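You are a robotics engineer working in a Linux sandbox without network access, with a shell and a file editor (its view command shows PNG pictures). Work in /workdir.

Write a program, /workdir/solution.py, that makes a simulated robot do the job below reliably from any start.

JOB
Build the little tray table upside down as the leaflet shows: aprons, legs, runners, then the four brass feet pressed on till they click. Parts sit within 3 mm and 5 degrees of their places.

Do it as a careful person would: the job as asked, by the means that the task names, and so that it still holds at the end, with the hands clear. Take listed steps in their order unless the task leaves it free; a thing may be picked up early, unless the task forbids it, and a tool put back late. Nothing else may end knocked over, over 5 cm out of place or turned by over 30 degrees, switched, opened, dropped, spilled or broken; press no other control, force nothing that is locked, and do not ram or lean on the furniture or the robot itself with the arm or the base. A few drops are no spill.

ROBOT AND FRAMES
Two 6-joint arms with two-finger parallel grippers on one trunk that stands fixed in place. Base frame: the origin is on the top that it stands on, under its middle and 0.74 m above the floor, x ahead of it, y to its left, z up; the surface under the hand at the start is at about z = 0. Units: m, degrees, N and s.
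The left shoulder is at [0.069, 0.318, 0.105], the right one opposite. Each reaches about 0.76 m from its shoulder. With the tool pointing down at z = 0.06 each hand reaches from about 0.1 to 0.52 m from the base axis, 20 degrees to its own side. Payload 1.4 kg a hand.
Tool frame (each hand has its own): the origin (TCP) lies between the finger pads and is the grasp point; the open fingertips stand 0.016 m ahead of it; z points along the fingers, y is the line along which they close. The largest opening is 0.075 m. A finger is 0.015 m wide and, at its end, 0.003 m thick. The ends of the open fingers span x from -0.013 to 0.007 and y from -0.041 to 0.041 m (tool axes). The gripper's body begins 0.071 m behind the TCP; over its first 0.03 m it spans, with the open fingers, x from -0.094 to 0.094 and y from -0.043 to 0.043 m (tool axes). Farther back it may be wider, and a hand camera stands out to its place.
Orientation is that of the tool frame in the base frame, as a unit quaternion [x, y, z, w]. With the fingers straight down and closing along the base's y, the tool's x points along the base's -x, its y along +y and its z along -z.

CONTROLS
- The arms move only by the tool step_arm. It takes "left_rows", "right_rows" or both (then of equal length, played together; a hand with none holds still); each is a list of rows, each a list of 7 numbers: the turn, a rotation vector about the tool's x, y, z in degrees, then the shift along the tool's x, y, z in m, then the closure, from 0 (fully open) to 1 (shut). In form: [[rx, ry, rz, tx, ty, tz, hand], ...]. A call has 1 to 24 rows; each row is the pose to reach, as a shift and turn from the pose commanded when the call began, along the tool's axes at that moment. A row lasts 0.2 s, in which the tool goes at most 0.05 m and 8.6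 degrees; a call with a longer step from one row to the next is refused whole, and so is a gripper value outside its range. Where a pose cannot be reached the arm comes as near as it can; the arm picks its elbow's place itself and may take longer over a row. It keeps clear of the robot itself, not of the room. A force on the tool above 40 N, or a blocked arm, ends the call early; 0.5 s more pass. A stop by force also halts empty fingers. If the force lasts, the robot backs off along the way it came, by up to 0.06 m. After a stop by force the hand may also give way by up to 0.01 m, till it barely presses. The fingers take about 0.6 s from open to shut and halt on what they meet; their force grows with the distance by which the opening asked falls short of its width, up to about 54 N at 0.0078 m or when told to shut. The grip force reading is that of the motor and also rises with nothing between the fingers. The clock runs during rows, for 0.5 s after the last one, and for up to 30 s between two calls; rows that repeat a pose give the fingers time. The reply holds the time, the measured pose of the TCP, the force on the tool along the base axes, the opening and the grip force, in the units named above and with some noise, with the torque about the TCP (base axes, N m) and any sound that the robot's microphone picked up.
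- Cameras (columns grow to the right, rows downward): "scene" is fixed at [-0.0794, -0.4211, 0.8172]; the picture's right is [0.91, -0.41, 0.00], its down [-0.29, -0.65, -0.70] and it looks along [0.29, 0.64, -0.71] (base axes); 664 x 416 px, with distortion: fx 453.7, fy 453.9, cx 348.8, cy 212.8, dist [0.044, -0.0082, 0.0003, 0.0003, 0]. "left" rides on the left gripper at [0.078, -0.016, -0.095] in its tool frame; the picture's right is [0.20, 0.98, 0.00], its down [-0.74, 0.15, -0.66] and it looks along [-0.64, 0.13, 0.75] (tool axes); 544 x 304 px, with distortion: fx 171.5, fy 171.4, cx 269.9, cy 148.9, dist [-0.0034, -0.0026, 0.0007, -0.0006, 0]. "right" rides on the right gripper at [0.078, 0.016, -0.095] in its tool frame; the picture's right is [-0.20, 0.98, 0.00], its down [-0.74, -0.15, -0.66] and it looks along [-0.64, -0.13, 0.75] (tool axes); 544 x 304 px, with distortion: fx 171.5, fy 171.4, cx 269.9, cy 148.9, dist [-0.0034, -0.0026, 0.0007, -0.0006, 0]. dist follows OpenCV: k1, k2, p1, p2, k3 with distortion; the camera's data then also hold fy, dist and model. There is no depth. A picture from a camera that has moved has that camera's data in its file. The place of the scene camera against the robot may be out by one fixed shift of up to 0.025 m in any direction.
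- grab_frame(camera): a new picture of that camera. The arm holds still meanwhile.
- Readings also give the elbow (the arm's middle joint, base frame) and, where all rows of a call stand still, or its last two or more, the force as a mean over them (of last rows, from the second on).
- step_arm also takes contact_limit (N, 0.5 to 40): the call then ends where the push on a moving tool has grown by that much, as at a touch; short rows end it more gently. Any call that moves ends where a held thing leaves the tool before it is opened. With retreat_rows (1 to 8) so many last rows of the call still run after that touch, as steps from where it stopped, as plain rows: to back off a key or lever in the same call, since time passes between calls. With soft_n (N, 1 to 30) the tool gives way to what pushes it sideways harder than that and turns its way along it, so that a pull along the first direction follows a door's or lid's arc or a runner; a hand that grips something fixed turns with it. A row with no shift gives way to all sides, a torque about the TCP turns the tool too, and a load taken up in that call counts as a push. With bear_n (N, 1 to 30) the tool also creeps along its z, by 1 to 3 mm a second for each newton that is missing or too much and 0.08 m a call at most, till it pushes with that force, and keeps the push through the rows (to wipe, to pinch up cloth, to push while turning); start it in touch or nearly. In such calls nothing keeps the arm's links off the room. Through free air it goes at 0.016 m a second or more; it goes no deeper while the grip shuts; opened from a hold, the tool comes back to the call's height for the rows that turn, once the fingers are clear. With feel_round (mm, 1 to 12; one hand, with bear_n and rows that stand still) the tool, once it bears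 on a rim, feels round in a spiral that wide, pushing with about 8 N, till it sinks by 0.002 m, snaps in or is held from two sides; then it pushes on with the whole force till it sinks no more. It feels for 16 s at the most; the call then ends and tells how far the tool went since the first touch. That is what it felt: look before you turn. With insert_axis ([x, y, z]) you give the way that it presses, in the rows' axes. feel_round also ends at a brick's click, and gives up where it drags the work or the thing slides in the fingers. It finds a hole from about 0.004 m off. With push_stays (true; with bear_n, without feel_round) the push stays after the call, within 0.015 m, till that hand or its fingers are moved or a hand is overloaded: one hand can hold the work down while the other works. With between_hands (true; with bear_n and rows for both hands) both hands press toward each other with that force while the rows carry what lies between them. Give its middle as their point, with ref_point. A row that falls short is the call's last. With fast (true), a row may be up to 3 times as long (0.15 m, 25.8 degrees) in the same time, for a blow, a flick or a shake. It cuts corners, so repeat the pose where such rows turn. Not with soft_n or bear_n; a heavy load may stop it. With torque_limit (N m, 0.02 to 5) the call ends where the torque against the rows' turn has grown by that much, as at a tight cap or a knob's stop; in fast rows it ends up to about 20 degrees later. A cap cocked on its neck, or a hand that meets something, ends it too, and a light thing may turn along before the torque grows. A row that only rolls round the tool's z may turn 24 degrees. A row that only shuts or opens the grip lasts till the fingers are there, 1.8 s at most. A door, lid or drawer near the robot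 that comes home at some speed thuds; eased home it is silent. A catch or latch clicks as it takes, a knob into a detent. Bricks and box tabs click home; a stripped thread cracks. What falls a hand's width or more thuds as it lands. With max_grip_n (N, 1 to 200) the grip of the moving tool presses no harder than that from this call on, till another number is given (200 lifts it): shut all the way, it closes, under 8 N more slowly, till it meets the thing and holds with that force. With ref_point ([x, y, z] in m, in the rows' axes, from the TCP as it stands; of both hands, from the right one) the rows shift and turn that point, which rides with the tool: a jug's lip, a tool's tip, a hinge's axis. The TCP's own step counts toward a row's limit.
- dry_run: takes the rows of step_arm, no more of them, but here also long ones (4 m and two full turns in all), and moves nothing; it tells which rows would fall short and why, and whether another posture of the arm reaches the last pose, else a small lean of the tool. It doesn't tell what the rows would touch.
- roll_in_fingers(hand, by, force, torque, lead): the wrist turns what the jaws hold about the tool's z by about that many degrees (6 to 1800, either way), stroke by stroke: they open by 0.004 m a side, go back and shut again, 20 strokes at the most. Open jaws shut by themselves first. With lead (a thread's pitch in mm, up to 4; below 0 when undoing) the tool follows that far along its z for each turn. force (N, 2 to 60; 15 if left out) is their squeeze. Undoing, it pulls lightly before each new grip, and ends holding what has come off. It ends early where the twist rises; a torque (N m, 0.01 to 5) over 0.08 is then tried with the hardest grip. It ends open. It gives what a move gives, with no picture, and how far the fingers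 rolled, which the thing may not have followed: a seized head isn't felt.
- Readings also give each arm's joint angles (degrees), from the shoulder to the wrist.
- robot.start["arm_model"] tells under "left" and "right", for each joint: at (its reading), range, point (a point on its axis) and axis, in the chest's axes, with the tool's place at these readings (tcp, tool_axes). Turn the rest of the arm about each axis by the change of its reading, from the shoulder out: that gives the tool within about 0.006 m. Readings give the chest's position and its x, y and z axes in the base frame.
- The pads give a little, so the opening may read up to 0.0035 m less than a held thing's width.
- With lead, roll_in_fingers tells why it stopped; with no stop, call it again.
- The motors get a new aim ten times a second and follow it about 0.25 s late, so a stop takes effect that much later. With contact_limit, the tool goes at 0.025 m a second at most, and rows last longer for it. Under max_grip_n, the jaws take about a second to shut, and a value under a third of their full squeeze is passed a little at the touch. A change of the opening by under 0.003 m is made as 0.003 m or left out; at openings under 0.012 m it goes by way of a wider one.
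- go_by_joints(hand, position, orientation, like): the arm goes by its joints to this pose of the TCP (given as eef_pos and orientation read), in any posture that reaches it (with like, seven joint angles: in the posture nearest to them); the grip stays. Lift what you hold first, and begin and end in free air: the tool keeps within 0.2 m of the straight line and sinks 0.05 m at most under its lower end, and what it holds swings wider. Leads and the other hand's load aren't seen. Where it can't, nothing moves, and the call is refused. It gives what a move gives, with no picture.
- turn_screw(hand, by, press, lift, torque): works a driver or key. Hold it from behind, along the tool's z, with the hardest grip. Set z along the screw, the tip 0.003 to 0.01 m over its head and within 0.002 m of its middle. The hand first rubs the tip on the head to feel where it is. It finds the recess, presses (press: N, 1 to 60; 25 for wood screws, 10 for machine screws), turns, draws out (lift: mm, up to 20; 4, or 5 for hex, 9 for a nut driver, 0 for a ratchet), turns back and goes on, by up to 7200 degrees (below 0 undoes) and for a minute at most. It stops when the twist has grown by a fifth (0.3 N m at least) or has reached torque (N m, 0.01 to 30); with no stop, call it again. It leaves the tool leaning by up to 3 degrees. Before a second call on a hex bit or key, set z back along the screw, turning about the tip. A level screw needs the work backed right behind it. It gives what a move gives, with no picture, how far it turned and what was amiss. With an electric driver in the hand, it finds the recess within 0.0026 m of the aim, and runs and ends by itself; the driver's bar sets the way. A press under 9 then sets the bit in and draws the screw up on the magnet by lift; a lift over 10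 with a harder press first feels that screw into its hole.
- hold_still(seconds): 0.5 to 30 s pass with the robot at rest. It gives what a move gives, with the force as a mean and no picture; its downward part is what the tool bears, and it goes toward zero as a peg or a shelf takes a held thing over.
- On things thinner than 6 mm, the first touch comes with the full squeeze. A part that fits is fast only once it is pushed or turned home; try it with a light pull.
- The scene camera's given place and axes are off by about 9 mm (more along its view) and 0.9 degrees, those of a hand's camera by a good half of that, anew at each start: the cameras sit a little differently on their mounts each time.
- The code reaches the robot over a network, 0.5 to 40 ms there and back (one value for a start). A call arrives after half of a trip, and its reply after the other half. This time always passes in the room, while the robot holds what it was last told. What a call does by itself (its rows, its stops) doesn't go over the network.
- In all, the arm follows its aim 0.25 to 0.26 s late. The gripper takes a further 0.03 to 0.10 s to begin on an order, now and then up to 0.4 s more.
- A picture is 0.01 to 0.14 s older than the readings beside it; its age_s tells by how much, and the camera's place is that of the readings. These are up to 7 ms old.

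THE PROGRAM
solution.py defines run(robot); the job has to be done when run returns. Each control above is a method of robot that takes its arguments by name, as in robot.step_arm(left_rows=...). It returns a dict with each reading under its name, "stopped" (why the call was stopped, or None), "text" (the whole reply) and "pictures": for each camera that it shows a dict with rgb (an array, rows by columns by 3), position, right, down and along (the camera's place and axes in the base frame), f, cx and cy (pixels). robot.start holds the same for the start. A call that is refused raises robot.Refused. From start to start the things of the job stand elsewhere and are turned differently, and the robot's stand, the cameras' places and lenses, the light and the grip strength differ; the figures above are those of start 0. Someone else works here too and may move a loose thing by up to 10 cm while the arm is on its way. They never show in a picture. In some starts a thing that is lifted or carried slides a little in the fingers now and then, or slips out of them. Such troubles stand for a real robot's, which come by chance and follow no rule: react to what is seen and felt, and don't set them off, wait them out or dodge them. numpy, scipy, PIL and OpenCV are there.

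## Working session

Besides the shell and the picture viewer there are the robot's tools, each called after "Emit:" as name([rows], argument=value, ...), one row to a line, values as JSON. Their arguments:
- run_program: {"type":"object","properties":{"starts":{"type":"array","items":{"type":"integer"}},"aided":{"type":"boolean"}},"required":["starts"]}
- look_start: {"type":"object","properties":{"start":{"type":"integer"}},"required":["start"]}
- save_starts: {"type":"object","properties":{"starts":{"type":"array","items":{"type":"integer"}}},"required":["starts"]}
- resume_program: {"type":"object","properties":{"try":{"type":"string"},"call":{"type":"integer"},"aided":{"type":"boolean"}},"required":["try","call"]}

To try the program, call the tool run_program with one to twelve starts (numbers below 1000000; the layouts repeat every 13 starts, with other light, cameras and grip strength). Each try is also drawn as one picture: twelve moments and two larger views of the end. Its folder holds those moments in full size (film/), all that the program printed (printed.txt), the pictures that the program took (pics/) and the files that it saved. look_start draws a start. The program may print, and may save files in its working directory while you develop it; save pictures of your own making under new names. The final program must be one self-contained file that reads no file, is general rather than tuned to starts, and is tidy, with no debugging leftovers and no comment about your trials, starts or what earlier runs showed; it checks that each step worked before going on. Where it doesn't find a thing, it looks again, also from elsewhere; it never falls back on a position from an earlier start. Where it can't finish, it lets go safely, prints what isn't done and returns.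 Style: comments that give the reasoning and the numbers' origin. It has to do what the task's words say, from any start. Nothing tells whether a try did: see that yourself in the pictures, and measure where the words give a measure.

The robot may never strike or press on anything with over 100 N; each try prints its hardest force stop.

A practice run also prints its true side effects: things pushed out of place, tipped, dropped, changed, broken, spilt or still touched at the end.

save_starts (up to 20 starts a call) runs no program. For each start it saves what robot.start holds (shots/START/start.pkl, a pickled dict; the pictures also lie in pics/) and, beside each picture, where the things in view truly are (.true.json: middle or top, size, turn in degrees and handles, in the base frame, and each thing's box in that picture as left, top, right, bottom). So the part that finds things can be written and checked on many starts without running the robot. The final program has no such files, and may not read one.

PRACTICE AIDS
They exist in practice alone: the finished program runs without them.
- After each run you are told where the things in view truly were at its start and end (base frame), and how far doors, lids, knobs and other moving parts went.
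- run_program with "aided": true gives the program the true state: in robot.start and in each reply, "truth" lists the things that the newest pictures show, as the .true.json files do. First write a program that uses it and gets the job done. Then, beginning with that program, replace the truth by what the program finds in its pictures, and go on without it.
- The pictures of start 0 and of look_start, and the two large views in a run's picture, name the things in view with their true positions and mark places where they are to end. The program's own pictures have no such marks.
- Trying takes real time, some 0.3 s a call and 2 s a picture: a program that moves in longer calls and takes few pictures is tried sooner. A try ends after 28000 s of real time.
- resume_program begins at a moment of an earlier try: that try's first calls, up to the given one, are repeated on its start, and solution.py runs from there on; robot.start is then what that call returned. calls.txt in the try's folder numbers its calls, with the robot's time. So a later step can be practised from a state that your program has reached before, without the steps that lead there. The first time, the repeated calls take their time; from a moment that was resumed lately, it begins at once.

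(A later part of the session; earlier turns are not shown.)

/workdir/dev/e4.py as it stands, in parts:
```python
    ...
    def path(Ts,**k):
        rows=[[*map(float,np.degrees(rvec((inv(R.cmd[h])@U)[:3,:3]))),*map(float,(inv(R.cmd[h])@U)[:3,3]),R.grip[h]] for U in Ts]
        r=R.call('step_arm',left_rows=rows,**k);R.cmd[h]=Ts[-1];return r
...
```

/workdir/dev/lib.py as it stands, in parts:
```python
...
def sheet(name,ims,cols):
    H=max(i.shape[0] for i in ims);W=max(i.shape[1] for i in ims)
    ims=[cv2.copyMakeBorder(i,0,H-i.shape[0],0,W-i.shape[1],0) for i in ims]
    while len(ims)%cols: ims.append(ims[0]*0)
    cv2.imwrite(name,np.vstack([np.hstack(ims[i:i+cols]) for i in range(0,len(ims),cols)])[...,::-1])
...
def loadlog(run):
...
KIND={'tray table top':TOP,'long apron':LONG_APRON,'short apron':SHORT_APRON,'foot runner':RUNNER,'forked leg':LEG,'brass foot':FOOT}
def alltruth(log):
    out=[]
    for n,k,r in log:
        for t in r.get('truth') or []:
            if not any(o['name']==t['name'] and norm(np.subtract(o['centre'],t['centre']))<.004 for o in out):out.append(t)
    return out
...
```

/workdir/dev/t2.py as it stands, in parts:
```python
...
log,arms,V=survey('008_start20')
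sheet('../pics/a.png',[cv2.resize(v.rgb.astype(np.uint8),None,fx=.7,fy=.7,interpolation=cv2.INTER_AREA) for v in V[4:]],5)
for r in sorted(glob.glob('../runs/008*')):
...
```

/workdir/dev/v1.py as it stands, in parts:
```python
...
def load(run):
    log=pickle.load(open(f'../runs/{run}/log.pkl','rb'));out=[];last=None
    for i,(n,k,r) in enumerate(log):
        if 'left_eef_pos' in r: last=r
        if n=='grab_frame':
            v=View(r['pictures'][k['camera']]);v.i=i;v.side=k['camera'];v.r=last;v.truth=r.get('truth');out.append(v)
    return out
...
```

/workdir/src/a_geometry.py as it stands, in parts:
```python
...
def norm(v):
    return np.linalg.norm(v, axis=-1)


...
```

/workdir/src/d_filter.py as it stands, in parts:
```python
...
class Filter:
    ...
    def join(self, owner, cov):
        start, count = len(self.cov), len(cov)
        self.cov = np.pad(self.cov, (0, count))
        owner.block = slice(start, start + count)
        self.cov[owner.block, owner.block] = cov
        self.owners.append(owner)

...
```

```bash
cd /workdir && cat src/e_motion.py dev/lib.py dev/rec.py dev/fake.py dev/x1.py
```

```text
# -------------------------------------------------------------------------------------- motion

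FULL_WIDTH, FINGERTIP = 0.075, 0.016
# How far a joint may stand from its aim before its motor overcomes the friction.
STICTION = np.array([0.2, 0.33, 0.5, 0.4, 0.35, 0.3]) * DEG


class Trouble(Exception):
    """A step didn't work."""


def tool_pose(heading, tilt):
    """Fingers down, the camera looking toward heading, and the fingers leaning that way by tilt."""
    return turn(Z, heading) @ turn(Y, -np.asarray(tilt)) @ FINGERS_DOWN


def gripper_balls(width):
    """Balls (centre and radius, tool frame) that fill the fingers, the gripper's body and its camera."""
    balls = [(x, y, -85, 22) for x in (-72, -45, -15) for y in (-24, 0, 24)]
    balls += [(x, y, -93, 22) for x in (15, 45, 74) for y in (-21, 21)]
    balls += [(-44, 0, -130, 50), (20, 0, -130, 35), (80, 0, -118, 40)]
    for z in (14.4, 8, 1, -7, -16, -27, -40, -56):
        radius = np.interp(z, (-48, -12, 16), (12, 4, 1.5))
        front, back = 6 - radius, np.interp(z, (-69, 16), (-83, -6)) + radius
        for x in np.linspace(front, back, 2 + int((front - back) / max(7, 2.5 * radius))):
            balls += [(x, side * (width / 2 / MM + radius), z, radius) for side in (1, -1)]
    return np.array(balls) * MM


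def shape_balls(shape):
    """Balls that fill a part, in its own frame."""
    balls = []
    for centre, half in shape.boxes:
        radius = min(half)
        axes = [np.linspace(radius - h, h - radius, 1 + int(np.ceil((h - radius) / 0.007))) for h in half]
        balls += [(*point, 1.2 * radius) for point in carry(centre, grid(*axes))]
    return np.array(balls)


def placed(T, balls):
    centres = carry(T, balls[:, :3])
    return np.concatenate([centres, np.broadcast_to(balls[:, 3:], centres.shape[:-1] + (1,))], -1)


def clearance(obstacles, balls):
    return (obstacles.distance(balls[..., :3]) - balls[..., 3]).min(-1)


LINK_BALLS = {1: np.array([(0, 0, z, 0.045) for z in (0.13, 0.2, 0.264)]),
              2: np.array([(x, 0, 0.06, 0.04) for x in (0.06, 0.12, 0.18, 0.245)]),
              3: np.array([(0, 0, -0.05, 0.045)])}


def straight(start, goal, count):
    """So many poses along the straight way from start to goal, the goal included."""
    change = twist(inv(start) @ goal)
    return np.array([start @ delta(change * (k + 1) / count) for k in range(count)])


class Arm(ArmModel):
    """One arm: what it was last told, what it reads, and the ways to move it."""

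    def __init__(self, robot, side):
        self.robot, self.side, self.held, self.closure, self.sounds = robot, side, None, 0.0, ""
        super().__init__(side, inv(self.read_pose(robot.start)) @ camera_pose(robot.start["pictures"][side]))
        self.read(robot.start)
        self.aim, self.aim_known = self.q, False

    def read_pose(self, reply):
        T = shift(*reply[self.side + "_eef_pos"])
        T[:3, :3] = Rotation.from_quat(reply[self.side + "_orientation"]).as_matrix()
        return T

    def read(self, reply):
        self.q = solve(arm_base(self.side), self.read_pose(reply))
        self.width, self.reply = reply[self.side + "_width"], reply

    def commanded(self, q):
        return chain(arm_base(self.side), np.asarray(q))[-1]

    def play(self, path, closures=None):
        """Run through these joint aims, one to a row.  Raises Trouble if the robot stops the call."""
        closures = np.broadcast_to(self.closure if closures is None else closures, len(path))
        for first in range(0, len(path), 20):       # 20 rows stay under half a turn
            into, aims = inv(self.commanded(self.aim)), path[first:first + 20]
            rows = [[*(twist(into @ T) / np.repeat([DEG, 1], 3)).round(6).tolist(), float(closure)]
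                    for T, closure in zip(self.commanded(aims), closures[first:])]
            self.read(self.robot.step_arm(**{self.side + "_rows": rows}))
            self.aim, self.closure = aims[-1], rows[-1][-1]
            if self.reply["stopped"]:
                self.aim, self.aim_known = self.q, False
                raise Trouble(f"{self.side} arm {self.reply['stopped']}")

    def resync(self):
        """Rows count from the commanded pose, which only an absolute move makes known."""
        if not self.aim_known:
            T = self.commanded(self.aim)
            self.read(self.robot.go_by_joints(hand=self.side, position=T[:3, 3].tolist(),
                                              orientation=Rotation.from_matrix(T[:3, :3]).as_quat().tolist(),
                                              like=self.reply[self.side + "_joint angles"]))
            self.aim_known = not self.reply["stopped"]

    def between(self, start, goal, stride):
        """Joint aims from start to goal, gently started and stopped, the tool going at most stride a row."""
        poses = self.commanded(np.linspace(start, goal, 9))
        steps = np.array([twist(inv(a) @ b) for a, b in zip(poses, poses[1:])])
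        rows = 8 * max(norm(steps[:, 3:]).max() / stride, norm(steps[:, :3]).max() / (8 * DEG))
        speed = np.r_[0.5, np.ones(max(0, int(np.ceil(rows)) - 1)), 0.5]
        return start + (goal - start) * (np.cumsum(speed) / speed.sum())[:, None]

    def glide(self, waypoints, stride=0.04):
        stops = [self.aim, *waypoints]
        self.play(np.vstack([self.between(a, b, stride) for a, b in zip(stops, stops[1:])]))

    def line(self, goal, stride=0.008):
        """Joint aims along the straight way from the present aim to a true pose of the tool."""
        start = self.tool(self.aim)
        change = twist(inv(start) @ goal)
        count = 1 + int(max(norm(change[3:]) / stride, norm(change[:3]) / (3 * DEG)))
        return np.array([self.joints_for(T) for T in straight(start, goal, count)])

    def shake(self, q):
        """A back-and-forth of each joint by its stiction, signed so that the fingertips move least."""
        frames = chain(arm_base(self.side), q)
        twists = adjoint(inv(frames[-1] @ shift(z=FINGERTIP))) @ joint_twists(frames)
        patterns = grid((1,), *[(1, -1)] * 5) * STICTION
        return patterns[norm(patterns @ twists[3:].T).argmin()]

    def settling(self, q, count=10):
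        """A fading shake leaves each joint in the middle of its friction band: 0.4 mm off instead of 2."""
        k = np.arange(count + 1)
        return q + self.shake(q) * (2.5 * (1 - k / count) * (-1.0) ** k)[:, None]

    def go(self, goal, stride=0.008, settle=False):
        path = self.line(goal, stride)
        if not self.in_range(path, 1.5 * DEG).all():
            raise Trouble("the way leaves the arm's range")
        self.play(np.vstack([path, self.settling(path[-1])]) if settle else path)

    def grip(self, width):
        self.play(np.array([self.aim]), 1 - width / FULL_WIDTH)

    def in_range(self, q, spare=0.0):
        return ((q > LOWEST - spare) & (q < HIGHEST + spare)).all(-1)

    def room(self, tools):
        """For true tool poses: how far the joints stay from their limits, both truly and as read."""
        true = solve(self.base(), tools)
        both = np.stack([true, true - self.errors[self.OFFSET]])
        return np.minimum(both - LOWEST, HIGHEST - both).min((0, -1))

    def balls(self, q, width=None):
        """The balls of arm, gripper and held part in the base frame, for joint aims q (... x 6)."""
        frames = chain(self.base(), q + self.errors[self.OFFSET])
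        balls = [placed(frames[k], LINK_BALLS[k]) for k in LINK_BALLS]
        balls.append(placed(frames[-1], gripper_balls(self.width if width is None else width)))
        if self.held:
            balls.append(placed(frames[-1] @ self.held.local, shape_balls(self.held.shape)))
        return np.concatenate(balls, -2)

    def raised(self, swing):
        """Drawn in and high, where the arm is in nobody's way."""
        return np.r_[swing, np.array([-28, 105, 68, 0, 0]) * DEG]

    def route(self, goal, obstacles, rng, margin=0.025):
        """Waypoints to the joint aim goal that keep a margin, which may shrink toward tight ends."""
        ends = np.array([self.aim, goal])
        tight, end_points = clearance(obstacles, self.balls(ends)), self.commanded(ends)[:, None, :3, 3]

        def free(a, b):
            q = np.linspace(a, b, 3 + int(np.abs(b - a).max() / (2 * DEG)))
            away = norm(self.commanded(q)[:, :3, 3] - end_points)
            needed = np.minimum(margin, (tight[:, None] - 0.003 + 0.15 * away).min(0))
            return (clearance(obstacles, self.balls(q)) > needed).all()

        if free(*ends):
            return [goal]
        # Grow a tree from each end, mostly upward and inward, until the two see each other.
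        trees = [[[ends[0]]], [[goal]]]
        for attempt in range(600):
            mine, other = trees[attempt % 2], trees[1 - attempt % 2]
            path = mine[rng.integers(len(mine))] if rng.random() < 0.5 else mine[0]
            toward = self.raised(path[-1][0]) + rng.normal(0, 1, 6) * (15, 20, 20, 20, 20, 50) * DEG
            node = np.clip(path[-1] + (toward - path[-1]) * rng.uniform(0.15, 1), LOWEST, HIGHEST)
            if free(path[-1], node):
                mine.append(path + [node])
                for back in sorted(other, key=lambda p: np.abs(p[-1] - node).max())[:3]:
                    if free(node, back[-1]):
                        way = (mine[-1] + back[::-1])[::1 - 2 * (attempt % 2)]
                        k = 1
                        while k < len(way) - 1:
                            if free(way[k - 1], way[k + 1]):
                                del way[k]
                            else:
                                k += 1
                        return way[1:]
        raise Trouble("no free way")


import os
os.environ['OMP_NUM_THREADS']=os.environ['OPENBLAS_NUM_THREADS']='1'
import glob,pickle,time,sys
for _f in sorted(glob.glob('/workdir/src/*.py')): exec(compile(open(_f).read(),_f,'exec'))
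np.set_printoptions(precision=4,suppress=True,linewidth=170)
SC=np.r_[[1/DEG]*3,[1e3]*3]
def read(r,side):
    T=shift(*r[side+'_eef_pos']);T[:3,:3]=Rotation.from_quat(r[side+'_orientation']).as_matrix();return T
def sheet(name,ims,cols):
    H=max(i.shape[0] for i in ims);W=max(i.shape[1] for i in ims)
    ims=[cv2.copyMakeBorder(i,0,H-i.shape[0],0,W-i.shape[1],0) for i in ims]
    while len(ims)%cols: ims.append(ims[0]*0)
    cv2.imwrite(name,np.vstack([np.hstack(ims[i:i+cols]) for i in range(0,len(ims),cols)])[...,::-1])
def draw(v,fits,sc=2,text='',mask=True):
    im=cv2.resize(np.clip(v.rgb,0,255).astype(np.uint8),None,fx=sc,fy=sc,interpolation=cv2.INTER_CUBIC)
    if mask: cv2.drawContours(im,cv2.findContours(cv2.resize(v.open,None,fx=sc,fy=sc,interpolation=cv2.INTER_NEAREST),cv2.RETR_LIST,cv2.CHAIN_APPROX_NONE)[0],-1,(0,160,255),1)
    for f in fits:
        if f.points:
            for u,w in zip(f.outline.pixel,f.support): cv2.circle(im,tuple(((u+.5)*sc*16-8).astype(int)),12,(0,255,0) if w>0.3 else (255,0,255),-1,cv2.LINE_AA,4)
    cv2.putText(im,text,(3,16),0,.55,(0,0,0),3);cv2.putText(im,text,(3,16),0,.55,(255,255,0),1)
    return im
def loadlog(run):
    d=f'/workdir/runs/{run}';f=open(d+'/log.pkl','rb');log=[]
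    while True:
        try:log.append(pickle.load(f))
        except EOFError:break
    files=sorted(glob.glob(d+'/pics/*.png'),key=lambda p:int(os.path.basename(p).split('_')[0]));by={}
    for p in files:by.setdefault(os.path.basename(p)[:-4].split('_')[1],[]).append(p)
    for n,k,r in log:
        for c,p in r['pictures'].items():
            if by.get(c):p['file']=by[c].pop(0)
    return log
def withrgb(p): return dict(p,rgb=cv2.imread(p['file'])[...,::-1])
KIND={'tray table top':TOP,'long apron':LONG_APRON,'short apron':SHORT_APRON,'foot runner':RUNNER,'forked leg':LEG,'brass foot':FOOT}
def alltruth(log):
    out=[]
    for n,k,r in log:
        for t in r.get('truth') or []:
            if not any(o['name']==t['name'] and norm(np.subtract(o['centre'],t['centre']))<.004 for o in out):out.append(t)
    return out
def truepose(t,sign=1):
    return shift(*t['centre'])@turn(Z,t['yaw']*DEG)@turn(Y,sign*t.get('tilt',0)*DEG)@shift(z=-t['size'][2]/2)
def survey(run):
    log=loadlog(run);st=log[0][2];arms={s:ArmModel(s,inv(read(st,s))@camera_pose(st['pictures'][s])) for s in SIDES};views=[]
    for n,k,r in log:
        if 'left_eef_pos' in r:last=r
        for s,p in r['pictures'].items():
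            if s!='scene':v=View(withrgb(p),arms[s],last[s+'_width']);v.file=p['file'];views.append(v)
    return log,arms,views
# ---- development harness
import pickle, time, os, traceback
np.set_printoptions(precision=4,suppress=True,linewidth=200)
SC=np.r_[[1/DEG]*3,[1e3]*3]
class Recorder:
    def __init__(s,robot):
        s.r=robot;s.start=robot.start;s.Refused=robot.Refused;s.f=open('log.pkl','wb');s.n=0;s.truth={};s.clock=0;s.put('start',{},robot.start)
    def put(s,name,k,r):
        r=dict(r);r['pictures']={c:{a:b for a,b in p.items() if a!='rgb'} for c,p in (r.get('pictures') or {}).items()}
        pickle.dump((name,k,r),s.f);s.f.flush();s.clock=r.get('clock',s.clock)
        if r.get('truth'): s.truth=r['truth']
    def __getattr__(s,name):
        def call(**k):
            r=getattr(s.r,name)(**k);s.n+=1;s.put(name,k,r);return r
        return call
# kinematic stand-in, to catch programming errors before a run
from lib import *
class Fake:
    class Refused(Exception):pass
    def __init__(s,n):
        s.start=pickle.load(open(f'/workdir/shots/{n}/start.pkl','rb'));s.T={h:read(s.start,h) for h in SIDES};s.w={h:.075 for h in SIDES};s.t=0;s.rows=0
    def reply(s):
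        r=dict(s.start);r['stopped']=None;r['clock']=s.t
        for h in SIDES:r[h+'_eef_pos']=s.T[h][:3,3].tolist();r[h+'_orientation']=Rotation.from_matrix(s.T[h][:3,:3]).as_quat().tolist();r[h+'_width']=s.w[h]
        return r
    def step_arm(s,**k):
        for h in SIDES:
            if h+'_rows' in k:
                R=k[h+'_rows'];assert len(R)<=24;P=s.T[h]
                for r in R:
                    T=s.T[h]@delta(np.array(r[:6])*np.repeat([DEG,1],3));d=twist(inv(P)@T);assert norm(d[:3])<8.6*DEG and norm(d[3:])<.05,d;P=T
                s.T[h]=P;s.w[h]=.075*(1-R[-1][6]);s.t+=.2*len(R)+.5
        return s.reply()
    def go_by_joints(s,**k):return s.reply()
    def grab_frame(s,camera):
        if camera!='scene':print(camera,s.T[camera][:3,3],solve(arm_base(camera),s.T[camera]).__truediv__(DEG).round())
        return dict(pictures=s.start['pictures'])
if __name__=='__main__':
    os.chdir('/tmp');exec(open('/workdir/dev/rec.py').read());exec(open('/workdir/dev/'+sys.argv[1]).read());t=time.time();run(Fake(int(sys.argv[2])));print(time.time()-t)
def run(robot):
    robot=Recorder(robot);arms=[Arm(robot,s) for s in SIDES];rng=np.random.default_rng(0)
    def obst(arm):
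        o=[a for a in arms if a is not arm][0]
        return Boxes([(shift(),(2,2,.125)),(shift(.75),(.25,2,.3)),(shift(),(.02,.02,1))]+[(shift(*b[:3]),[b[3]*.9]*3) for b in o.balls(o.q) if b[3]>.02])
    for a in arms:
        a.glide([a.raised(a.q[0])]);a.resync()
        a.glide(a.route(a.raised(SIDES[a.side]*70*DEG),obst(a),rng));robot.grab_frame(camera=a.side);a.grip(.004)
    for a in arms:
        s=SIDES[a.side];O=obst(a)
        for r,z,tilt,azs in((.17,.18,12,range(75,-76,-25)),(.31,.18,16,range(-62,76,22))):
            for i,az in enumerate(azs):
                T=shift(.06,.3*s)@turn(Z,az*s*DEG)@shift(r-.044*0,0,z)@tool_pose(0,tilt*DEG);q=solve(a.base(),T)
                q[5]=(-1)**i*30*DEG*s;q[4]=(-1)**i*-8*DEG*s
                c=clearance(O,a.balls(q))
                if c<.02 or not a.in_range(q):print('skip',a.side,r,az,c,q/DEG);continue
                a.glide(a.route(q,O,rng));robot.grab_frame(camera=a.side)
        a.glide(a.route(a.raised(s*70*DEG),O,rng))
    robot.grab_frame(camera='scene');print(robot.clock)
```

View /workdir/start0/pics/000_scene.png

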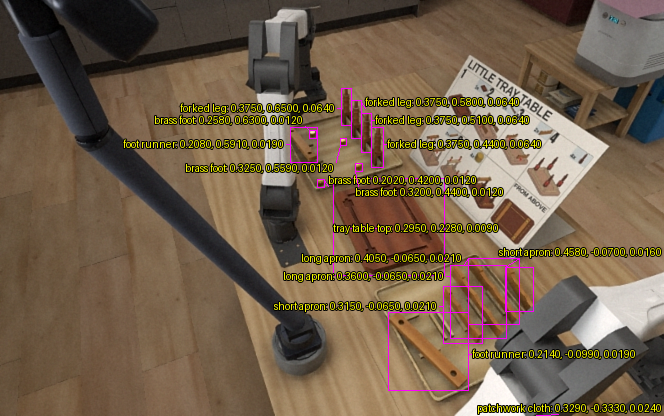

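```bash
cd /workdir && ls runs && ls shots && cat dev/t4.py && cat dev/t3.py && python3 -c "
import json;d=json.load(open('shots/0/pics/000_scene.true.json')) if __import__('os').path.exists('shots/0/pics/000_scene.true.json') else None
print(json.dumps(d)[:5000])"; ls shots/0 shots/0/pics
```

```text
002_start2
003_start0
004_start2
005_start1
005_start10
005_start4
006_start1
007_start1
008_start13
008_start14
008_start15
008_start16
008_start17
008_start18
008_start19
008_start20
008_start21
008_start22
008_start24
0
1
10
11
12
2
3
4
5
6
7
8
9
from lib import *
from scipy.linalg import block_diag
D=pickle.load(open('meas.pkl','rb'))
def feats(a,q,qp):
    fr=chain(a.base(),q+a.misreading(q));Jt=joint_twists(fr);tau=weight_torques(fr);tr=lambda T:adjoint(T)[:,3:]
    return dict(off=Jt,br=adjoint(a.base())[:,:3],bt=tr(a.base()),sr=adjoint(fr[-1])[:,:3],st=tr(fr[-1]),bend=Jt*tau,dirn=Jt*np.sign(q-qp),gs=Jt*np.tanh(tau/.03),scale=Jt*(q-np.array([0,0,1.7,1.3,0,0])),
      rad=tr(fr[0])[:,:1],radr=adjoint(fr[0])[:,:1],up=tr(fr[1]),fore=tr(fr[2]),wr=tr(fr[3]),tool=tr(fr[-1]),tiltx=np.c_[adjoint(fr[1])[:,[0,2]],adjoint(fr[2])[:,[0,2]],adjoint(fr[3])[:,[2]],adjoint(fr[4])[:,[1]]],ecs=Jt*np.sin(2*q),ecc=Jt*np.cos(2*q),e1=Jt*np.cos(q)),Jt
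R=[]
for run,(A,M) in D.items():
    arms={s:ArmModel(s,m) for s,(m,e) in A.items()}
    for s,a in arms.items():a.errors=A[s][1].copy();a.errors[a.PLAY]=0
    objs=[];rows=[];prev={}
    for s,q,fs in M:
        a=arms[s];F,Jt=feats(a,q,prev.get(s,q));prev[s]=q;C=a.camera(q)[0];L=[]
        for O,p,H in fs:
            k=[i for i,o in enumerate(objs) if np.allclose(o,O)]
            if not k:objs.append(O);k=[len(objs)-1]
            w,U=np.linalg.eigh(H);H=np.linalg.solve(np.eye(6)+H@spread(.05,.1),H);w,U=np.linalg.eigh((H+H.T)/2);W=np.sqrt(np.maximum(w,0))[:,None]*U.T
            G=-W@adjoint(inv(O));e=a.errors
            y=W@twist(inv(inv(C)@O)@p)+G@(F['off']@e[a.OFFSET]+np.c_[F['br'],F['bt']]@e[a.STAND]+F['bend']@e[a.BEND])
            L.append((k[0],W,G,y))
        if L:rows.append((s,F,Jt,L))
    R.append((run,objs,rows))
def evidence(pr,play,show=False):
    tot=0;est={k:[] for k in pr}
    for run,objs,rows in R:
        sd=np.concatenate([np.broadcast_to(v,rows[0][1][k].shape[1]) for k,v in pr.items()]);m=len(sd);S=np.r_[sd,sd,np.tile(np.r_[1e-4,1e-4,.3*DEG,.3e-3,.3e-3,.2e-3],len(objs))];H=np.eye(len(S));b=np.zeros(len(S));c=0
        for s,F,Jt,L in rows:
            G=np.vstack([l[2] for l in L]);y=np.concatenate([l[3] for l in L]);A=np.zeros((len(y),len(S)));o=m*(s=='right');A[:,o:o+m]=G@np.hstack([F[k] for k in pr])
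            for i,l in enumerate(L):A[6*i:6*i+6,2*m+6*l[0]:2*m+6*l[0]+6]=l[1]
            A*=S;P=G@Jt*play;N=np.eye(len(y))+P@P.T;Ni=np.linalg.inv(N);H+=A.T@Ni@A;b+=A.T@Ni@y;c+=y@Ni@y+np.linalg.slogdet(N)[1]
        x=np.linalg.solve(H,b);tot+=c-x@b+np.linalg.slogdet(H)[1];x*=S
        for o in(0,m):
            for k in pr:n=rows[0][1][k].shape[1];est[k].append(x[o:o+n]);o+=n
    return tot,{k:np.array(v) for k,v in est.items()}
base=dict(off=np.array([.5,.5,.5,2.5,1.5,2])*DEG,br=np.array([.3,1,.3])*DEG,bt=np.array([11,3,2])*MM,sr=.1*DEG,st=.3*MM,bend=np.array([1e-3,.1,.1,.8,.8,1e-3])*DEG);play=np.array([0.11, 0.05, 0.06, 0.08, 0.08, 0.12])*DEG
t0,e=evidence(base,play);print(t0)
for k in('rad','radr','up','fore','wr','tool','tiltx','dirn','gs','scale','ecs','ecc','e1'):
    isl=k in('rad','up','fore','wr','tool');t,e=evidence(dict(base,**{k:3*MM if isl else (.1 if k in('dirn','gs') else .4)*DEG}),play);u=1e3 if isl else 1/DEG
    print(k,round(t-t0),(e[k].mean(0)*u).round(2),(e[k].std(0)*u).round(2))
for j in range(6):print(j,[round(evidence(base,play*np.where(np.arange(6)==j,f,1))[0]-t0) for f in(.3,.6,1.5)])
from lib import *
out={}
for r in sorted(glob.glob('../runs/008*')):
    if not os.path.exists(r+'/log.pkl'):continue
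    run=os.path.basename(r);log,arms,V=survey(run);S=Scene(list(arms.values()));t0=time.time()
    for v in V[:4]:S.observe(v,Thing(fingers_shape(.075),np.eye(4),v.arm))
    for v in V:v.mask_gripper()
    T=[t for t in alltruth(log) if t['name'] in KIND]
    th=[S.add(KIND[t['name']],truepose(t),spread((.01,.01,.3),(.3,.3,.1))) for t in T if not(t['name']=='foot runner' and t['tilt'])]
    top=[t for t in th if t.shape is TOP][0];n={}
    def vis(v,t):
        e,_=S.expect(v,t);return len(Outline(v,t.shape,e,S.hiders(v,t)))/(norm(e[:3,3])+.1)**2
    for v in sorted(V,key=lambda v:-vis(v,top)):
        S.begin(v);f=S.observe(v,top,quality=.6,fewest=150);n[v.arm.side]=n.get(v.arm.side,0)+f.good
    meas=[];Q={}
    for v in V:
        S.begin(v);fs=[]
        for t in sorted(th,key=lambda t:-vis(v,t)):
            if norm(S.expect(v,t)[0][:3,3])>.45 and t is not top:continue
            f=S.observe(v,t)
            if f.points>=20:Q.setdefault(t.shape.name,[]).append(f.quality)
            if f.good:fs.append((t,f.pose,f.information))
        meas.append((v.arm.side,v.q,fs))
    print(run,n,round(time.time()-t0),{k:np.percentile(q,[10,50]).round(2).tolist() for k,q in Q.items()})
    for a in arms.values():print('   ',(a.errors.reshape(5,6)*[[1/DEG]*6,SC,SC,[1/DEG]*6,[1/DEG]*6]).round(1)[:4].ravel())
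    out[run]=({s:(a.nominal_mount,a.errors) for s,a in arms.items()},[(s,q,[(t.pose,p,H) for t,p,H in fs]) for s,q,fs in meas])
pickle.dump(out,open('meas.pkl','wb'))
{"time_s": 0.0, "things": [{"name": "tray table top", "centre": [0.295, 0.228, 0.009], "size": [0.26, 0.19, 0.018], "yaw": -95.0, "tilt": 0, "foot_top_z": [0.0, 0.018], "box": [333, 178, 444, 275]}, {"name": "long apron", "centre": [0.36, -0.065, 0.021], "size": [0.2, 0.008, 0.032], "yaw": -90.0, "tilt": 0, "foot_top_z": [0.005, 0.037], "box": [450, 265, 506, 338]}, {"name": "short apron", "centre": [0.458, -0.07, 0.016], "size": [0.116, 0.008, 0.032], "yaw": 81.0, "tilt": 0, "foot_top_z": [0.0, 0.032], "box": [505, 267, 533, 311]}, {"name": "foot runner", "centre": [0.208, 0.591, 0.019], "size": [0.176, 0.024, 0.012], "yaw": 93.0, "tilt": 5, "foot_top_z": [0.005, 0.033], "box": [290, 127, 317, 162]}, {"name": "long apron", "centre": [0.405, -0.065, 0.021], "size": [0.2, 0.008, 0.032], "yaw": -90.0, "tilt": 0, "foot_top_z": [0.005, 0.037], "box": [468, 258, 519, 324]}, {"name": "short apron", "centre": [0.315, -0.065, 0.021], "size": [0.116, 0.008, 0.032], "yaw": -90.0, "tilt": 0, "foot_top_z": [0.005, 0.037], "box": [443, 286, 482, 343]}, {"name": "foot runner", "centre": [0.214, -0.099, 0.019], "size": [0.176, 0.024, 0.012], "yaw": 106.0, "tilt": 0, "foot_top_z": [0.013, 0.025], "box": [388, 312, 468, 390]}, {"name": "forked leg", "centre": [0.375, 0.65, 0.064], "size": [0.022, 0.022, 0.117], "yaw": -90.0, "tilt": 0, "foot_top_z": [0.005, 0.122], "box": [341, 88, 351, 125]}, {"name": "forked leg", "centre": [0.375, 0.58, 0.064], "size": [0.022, 0.022, 0.117], "yaw": -90.0, "tilt": 0, "foot_top_z": [0.005, 0.122], "box": [351, 100, 361, 138]}, {"name": "forked leg", "centre": [0.375, 0.51, 0.064], "size":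 [0.022, 0.022, 0.117], "yaw": -90.0, "tilt": 0, "foot_top_z": [0.005, 0.122], "box": [361, 113, 371, 152]}, {"name": "forked leg", "centre": [0.375, 0.44, 0.064], "size": [0.022, 0.022, 0.117], "yaw": -90.0, "tilt": 0, "foot_top_z": [0.005, 0.122], "box": [371, 127, 383, 167]}, {"name": "brass foot", "centre": [0.258, 0.63, 0.012], "size": [0.018, 0.018, 0.013], "yaw": -22.0, "tilt": 0, "foot_top_z": [0.005, 0.018], "box": [309, 130, 316, 138]}, {"name": "brass foot", "centre": [0.325, 0.559, 0.012], "size": [0.018, 0.018, 0.013], "yaw": 100.0, "tilt": 0, "foot_top_z": [0.005, 0.018], "box": [340, 138, 346, 145]}, {"name": "brass foot", "centre": [0.202, 0.42, 0.012], "size": [0.018, 0.018, 0.013], "yaw": 34.0, "tilt": 0, "foot_top_z": [0.005, 0.018], "box": [317, 179, 324, 187]}, {"name": "brass foot", "centre": [0.32, 0.44, 0.012], "size": [0.018, 0.018, 0.013], "yaw": -120.0, "tilt": 0, "foot_top_z": [0.005, 0.018], "box": [355, 163, 362, 171]}, {"name": "patchwork cloth", "centre": [0.329, -0.333, 0.024], "corners": [[0.346, -0.443, 0.02], [0.367, -0.258, 0.026], [0.301, -0.263, 0.034], [0.3, -0.449, 0.006]], "top_z": 0.07, "own_corners": [[0.332, -0.345, 0.006], [0.3, -0.449, 0.006], [0.359, -0.296, 0.031], [0.298, -0.28, 0.014]], "lies_open": 0.15, "box": [528, 416, 588, 431]}]}
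shots/0:
pics
start.pkl

shots/0/pics:
000_left.json
000_left.png
000_left.true.json
000_right.json
000_right.png
000_right.true.json
000_scene.json
000_scene.png
000_scene.true.json
```

```bash
cd /workdir/dev && cat > l1.py <<'E'
from lib import *
import json
for n in range(13):
    T=[]
    for f in glob.glob(f'../shots/{n}/pics/*.true.json'):
        for t in json.load(open(f))['things']:
            if not any(o['name']==t['name'] and norm(np.subtract(o['centre'],t['centre']))<.004 for o in T):T.append(t)
    r=f'008_start{n+13}'
    if os.path.exists(f'../runs/{r}/log.pkl'):T=alltruth(loadlog(r))
    print('L',n)
    for k in KIND:
        print('  ',k[:8],' | '.join('%d,%d,%d y%d%s'%(*[round(1e3*c) for c in t['centre']],t['yaw'],' t%d'%t['tilt'] if t['tilt'] else '') for t in T if t['name']==k))
E
python3 l1.py
```

```text
L 0
   tray tab 295,228,9 y-95
   long apr 360,-65,21 y-90 | 405,-65,21 y-90
   short ap 458,-70,16 y81 | 315,-65,21 y-90
   foot run 208,591,19 y93 t5 | 214,-99,19 y106
   forked l 375,650,64 y-90 | 375,580,64 y-90 | 375,510,64 y-90 | 375,440,64 y-90
   brass fo 258,630,12 y-22 | 325,559,12 y100 | 202,420,12 y34 | 320,440,12 y-120
L 1
   tray tab 297,127,9 y-95
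   long apr 367,-171,21 y-93 | 412,-174,21 y-93
   short ap 277,-166,21 y-93 | 322,-168,21 y-93
   foot run 268,491,11 y-89 | 196,-120,19 y81
   forked l 375,550,64 y-90 | 375,480,64 y-90 | 375,410,64 y-90 | 375,340,64 y-90
   brass fo 301,608,7 y86 | 165,390,7 y-131 | 340,448,12 y-93 | 452,425,7 y-15
L 2
   tray tab 315,-204,9 y-12
   long apr 360,-465,21 y-90 | 405,-465,21 y-90
   short ap 270,-465,21 y-90 | 475,-461,16 y-89
   foot run 163,16,17 y54 t10 | 163,-474,17 y157 t7
   forked l 367,251,64 y-90 | 367,181,64 y-90 | 368,111,64 y-90 | 368,41,64 y-90
   brass fo 404,245,12 y163 | 328,93,12 y-5 | 313,190,12 y-62 | 464,66,7 y39
L 3
   tray tab 289,239,9 y-88
   long apr 341,-46,21 y-87 | 450,-9,16 y-86
   short ap 270,-65,21 y-90 | 315,-65,21 y-90
   foot run 176,455,19 y-27 t9 | 220,-65,19 y-90
   forked l 375,650,64 y-90 | 375,580,64 y-90 | 375,510,64 y-90 | 375,440,64 y-90
   brass fo 240,707,7 y-87 | 332,563,12 y179 | 426,538,12 y103 | 306,473,12 y19
L 4
   tray tab 276,-179,9 y-157
   long apr 360,-465,21 y-90 | 405,-465,21 y-90
   short ap 270,-465,21 y-90 | 456,-373,16 y90
   foot run 218,79,19 y-105 | 196,-493,19 y-120
   forked l 382,252,64 y-91 | 381,182,64 y-91 | 380,112,64 y-91 | 380,42,64 y-91
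   brass fo 456,295,7 y-76 | 310,155,12 y-157 | 329,86,12 y-148 | 277,114,12 y24
L 5
   tray tab 295,130,9 y-90
   long apr 360,-165,21 y-90 | 405,-165,21 y-90
   short ap 270,-165,21 y-90 | 315,-165,21 y-90
   foot run 222,423,17 y3 t4 | 171,-36,18 y170 t26
   forked l 375,550,64 y-90 | 375,480,64 y-90 | 375,410,64 y-90 | 375,340,64 y-90
   brass fo 474,447,7 y92 | 280,363,12 y137 | 469,374,7 y-176 | 450,531,7 y-78
L 6
   tray tab 260,-239,9 y-179
   long apr 313,-526,21 y-88 | 358,-524,21 y-88
   short ap 268,-528,21 y-88 | 223,-530,21 y-88
   foot run 212,95,16 y64 t4 | 143,-517,19 y-68
   forked l 325,200,64 y-90 | 325,130,64 y-90 | 325,60,64 y-90 | 325,-10,64 y-90
   brass fo 277,215,12 y-69 | 119,126,7 y20 | 376,-17,12 y50 | 384,-98,7 y-165
L 7
   tray tab 294,121,9 y-88
   long apr 360,-165,21 y-90 | 405,-165,21 y-90
   short ap 452,-8,16 y-80 | 315,-165,21 y-90
   foot run 208,488,19 y-113 | 182,-212,19 y-101
   forked l 365,559,64 y-88 | 367,489,64 y-88 | 370,419,64 y-88 | 373,349,64 y-88
   brass fo 452,535,7 y173 | 439,264,7 y120 | 475,439,7 y70 | 318,451,12 y118
L 8
   tray tab 296,250,9 y-88
   long apr 360,-65,21 y-90 | 405,-65,21 y-90
   short ap 293,-68,21 y90 | 315,-65,21 y-90
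   foot run 327,592,11 y92 | 173,-123,18 y-49 t10
   forked l 376,655,64 y-92 | 373,585,64 y-92 | 371,515,64 y-92 | 368,445,64 y-92
   brass fo 262,649,12 y-119 | 410,465,12 y25 | 321,445,12 y7 | 226,444,12 y-133
L 9
   tray tab 245,280,9 y-90
   long apr 317,-25,21 y-92 | 362,-27,21 y-92
   short ap 227,-22,21 y-92 | 272,-23,21 y-92
   foot run 121,607,19 y166 | 143,-70,19 y92
   forked l 310,687,64 y-88 | 313,617,64 y-88 | 316,547,64 y-88 | 319,477,64 y-88
   brass fo 194,683,12 y127 | 272,561,12 y155 | 276,596,12 y174 | 426,534,7 y7
L 10
   tray tab 294,119,9 y-89
   long apr 367,-162,21 y-90 | 412,-162,21 y-90
   short ap 298,-208,21 y-88 | 322,-162,21 y-90
   foot run 249,456,16 y-25 t5 | 200,-129,19 y-121
   forked l 375,550,64 y-90 | 375,480,64 y-90 | 375,410,64 y-90 | 375,340,64 y-90
   brass fo 452,600,7 y65 | 418,391,12 y-107 | 376,290,7 y-97 | 172,290,7 y60
L 11
   tray tab 295,230,9 y-90
   long apr 365,-48,21 y-86 | 410,-45,21 y-86
   short ap 276,-54,21 y-86 | 321,-51,21 y-86
   foot run 162,478,17 y19 t7 | 166,-16,16 y55 t9
   forked l 375,650,64 y-90 | 375,580,64 y-90 | 375,510,64 y-90 | 375,440,64 y-90
   brass fo 271,670,12 y62 | 429,355,7 y91 | 261,386,7 y42 | 291,538,12 y-160
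L 12
   tray tab 295,230,9 y-90
   long apr 361,-74,21 y-87 | 406,-72,21 y-87
   short ap 271,-79,21 y-87 | 316,-77,21 y-87
   foot run 202,423,19 y161 | 175,-7,19 y135 t11
   forked l 375,650,64 y-90 | 375,580,64 y-90 | 375,510,64 y-90 | 375,440,64 y-90
   brass fo 173,707,7 y-51 | 462,537,7 y-81 | 200,536,12 y-158 | 331,529,12 y-19
```

```bash
cd /workdir/dev && cat > l2.py <<'E'
from lib import *
ims=[]
for n in range(13,25):
    fs=sorted(glob.glob(f'../runs/008_start{n}/pics/*scene.png'),key=lambda p:int(os.path.basename(p).split('_')[0]))
    if fs:
        im=cv2.imread(fs[-1])[30:,230:,::-1].copy();cv2.putText(im,str(n-13),(3,26),0,1,(255,255,0),2);ims.append(im)
sheet('../pics/a.png',ims,4)
E
python3 l2.py
```

```text
(no output)
```

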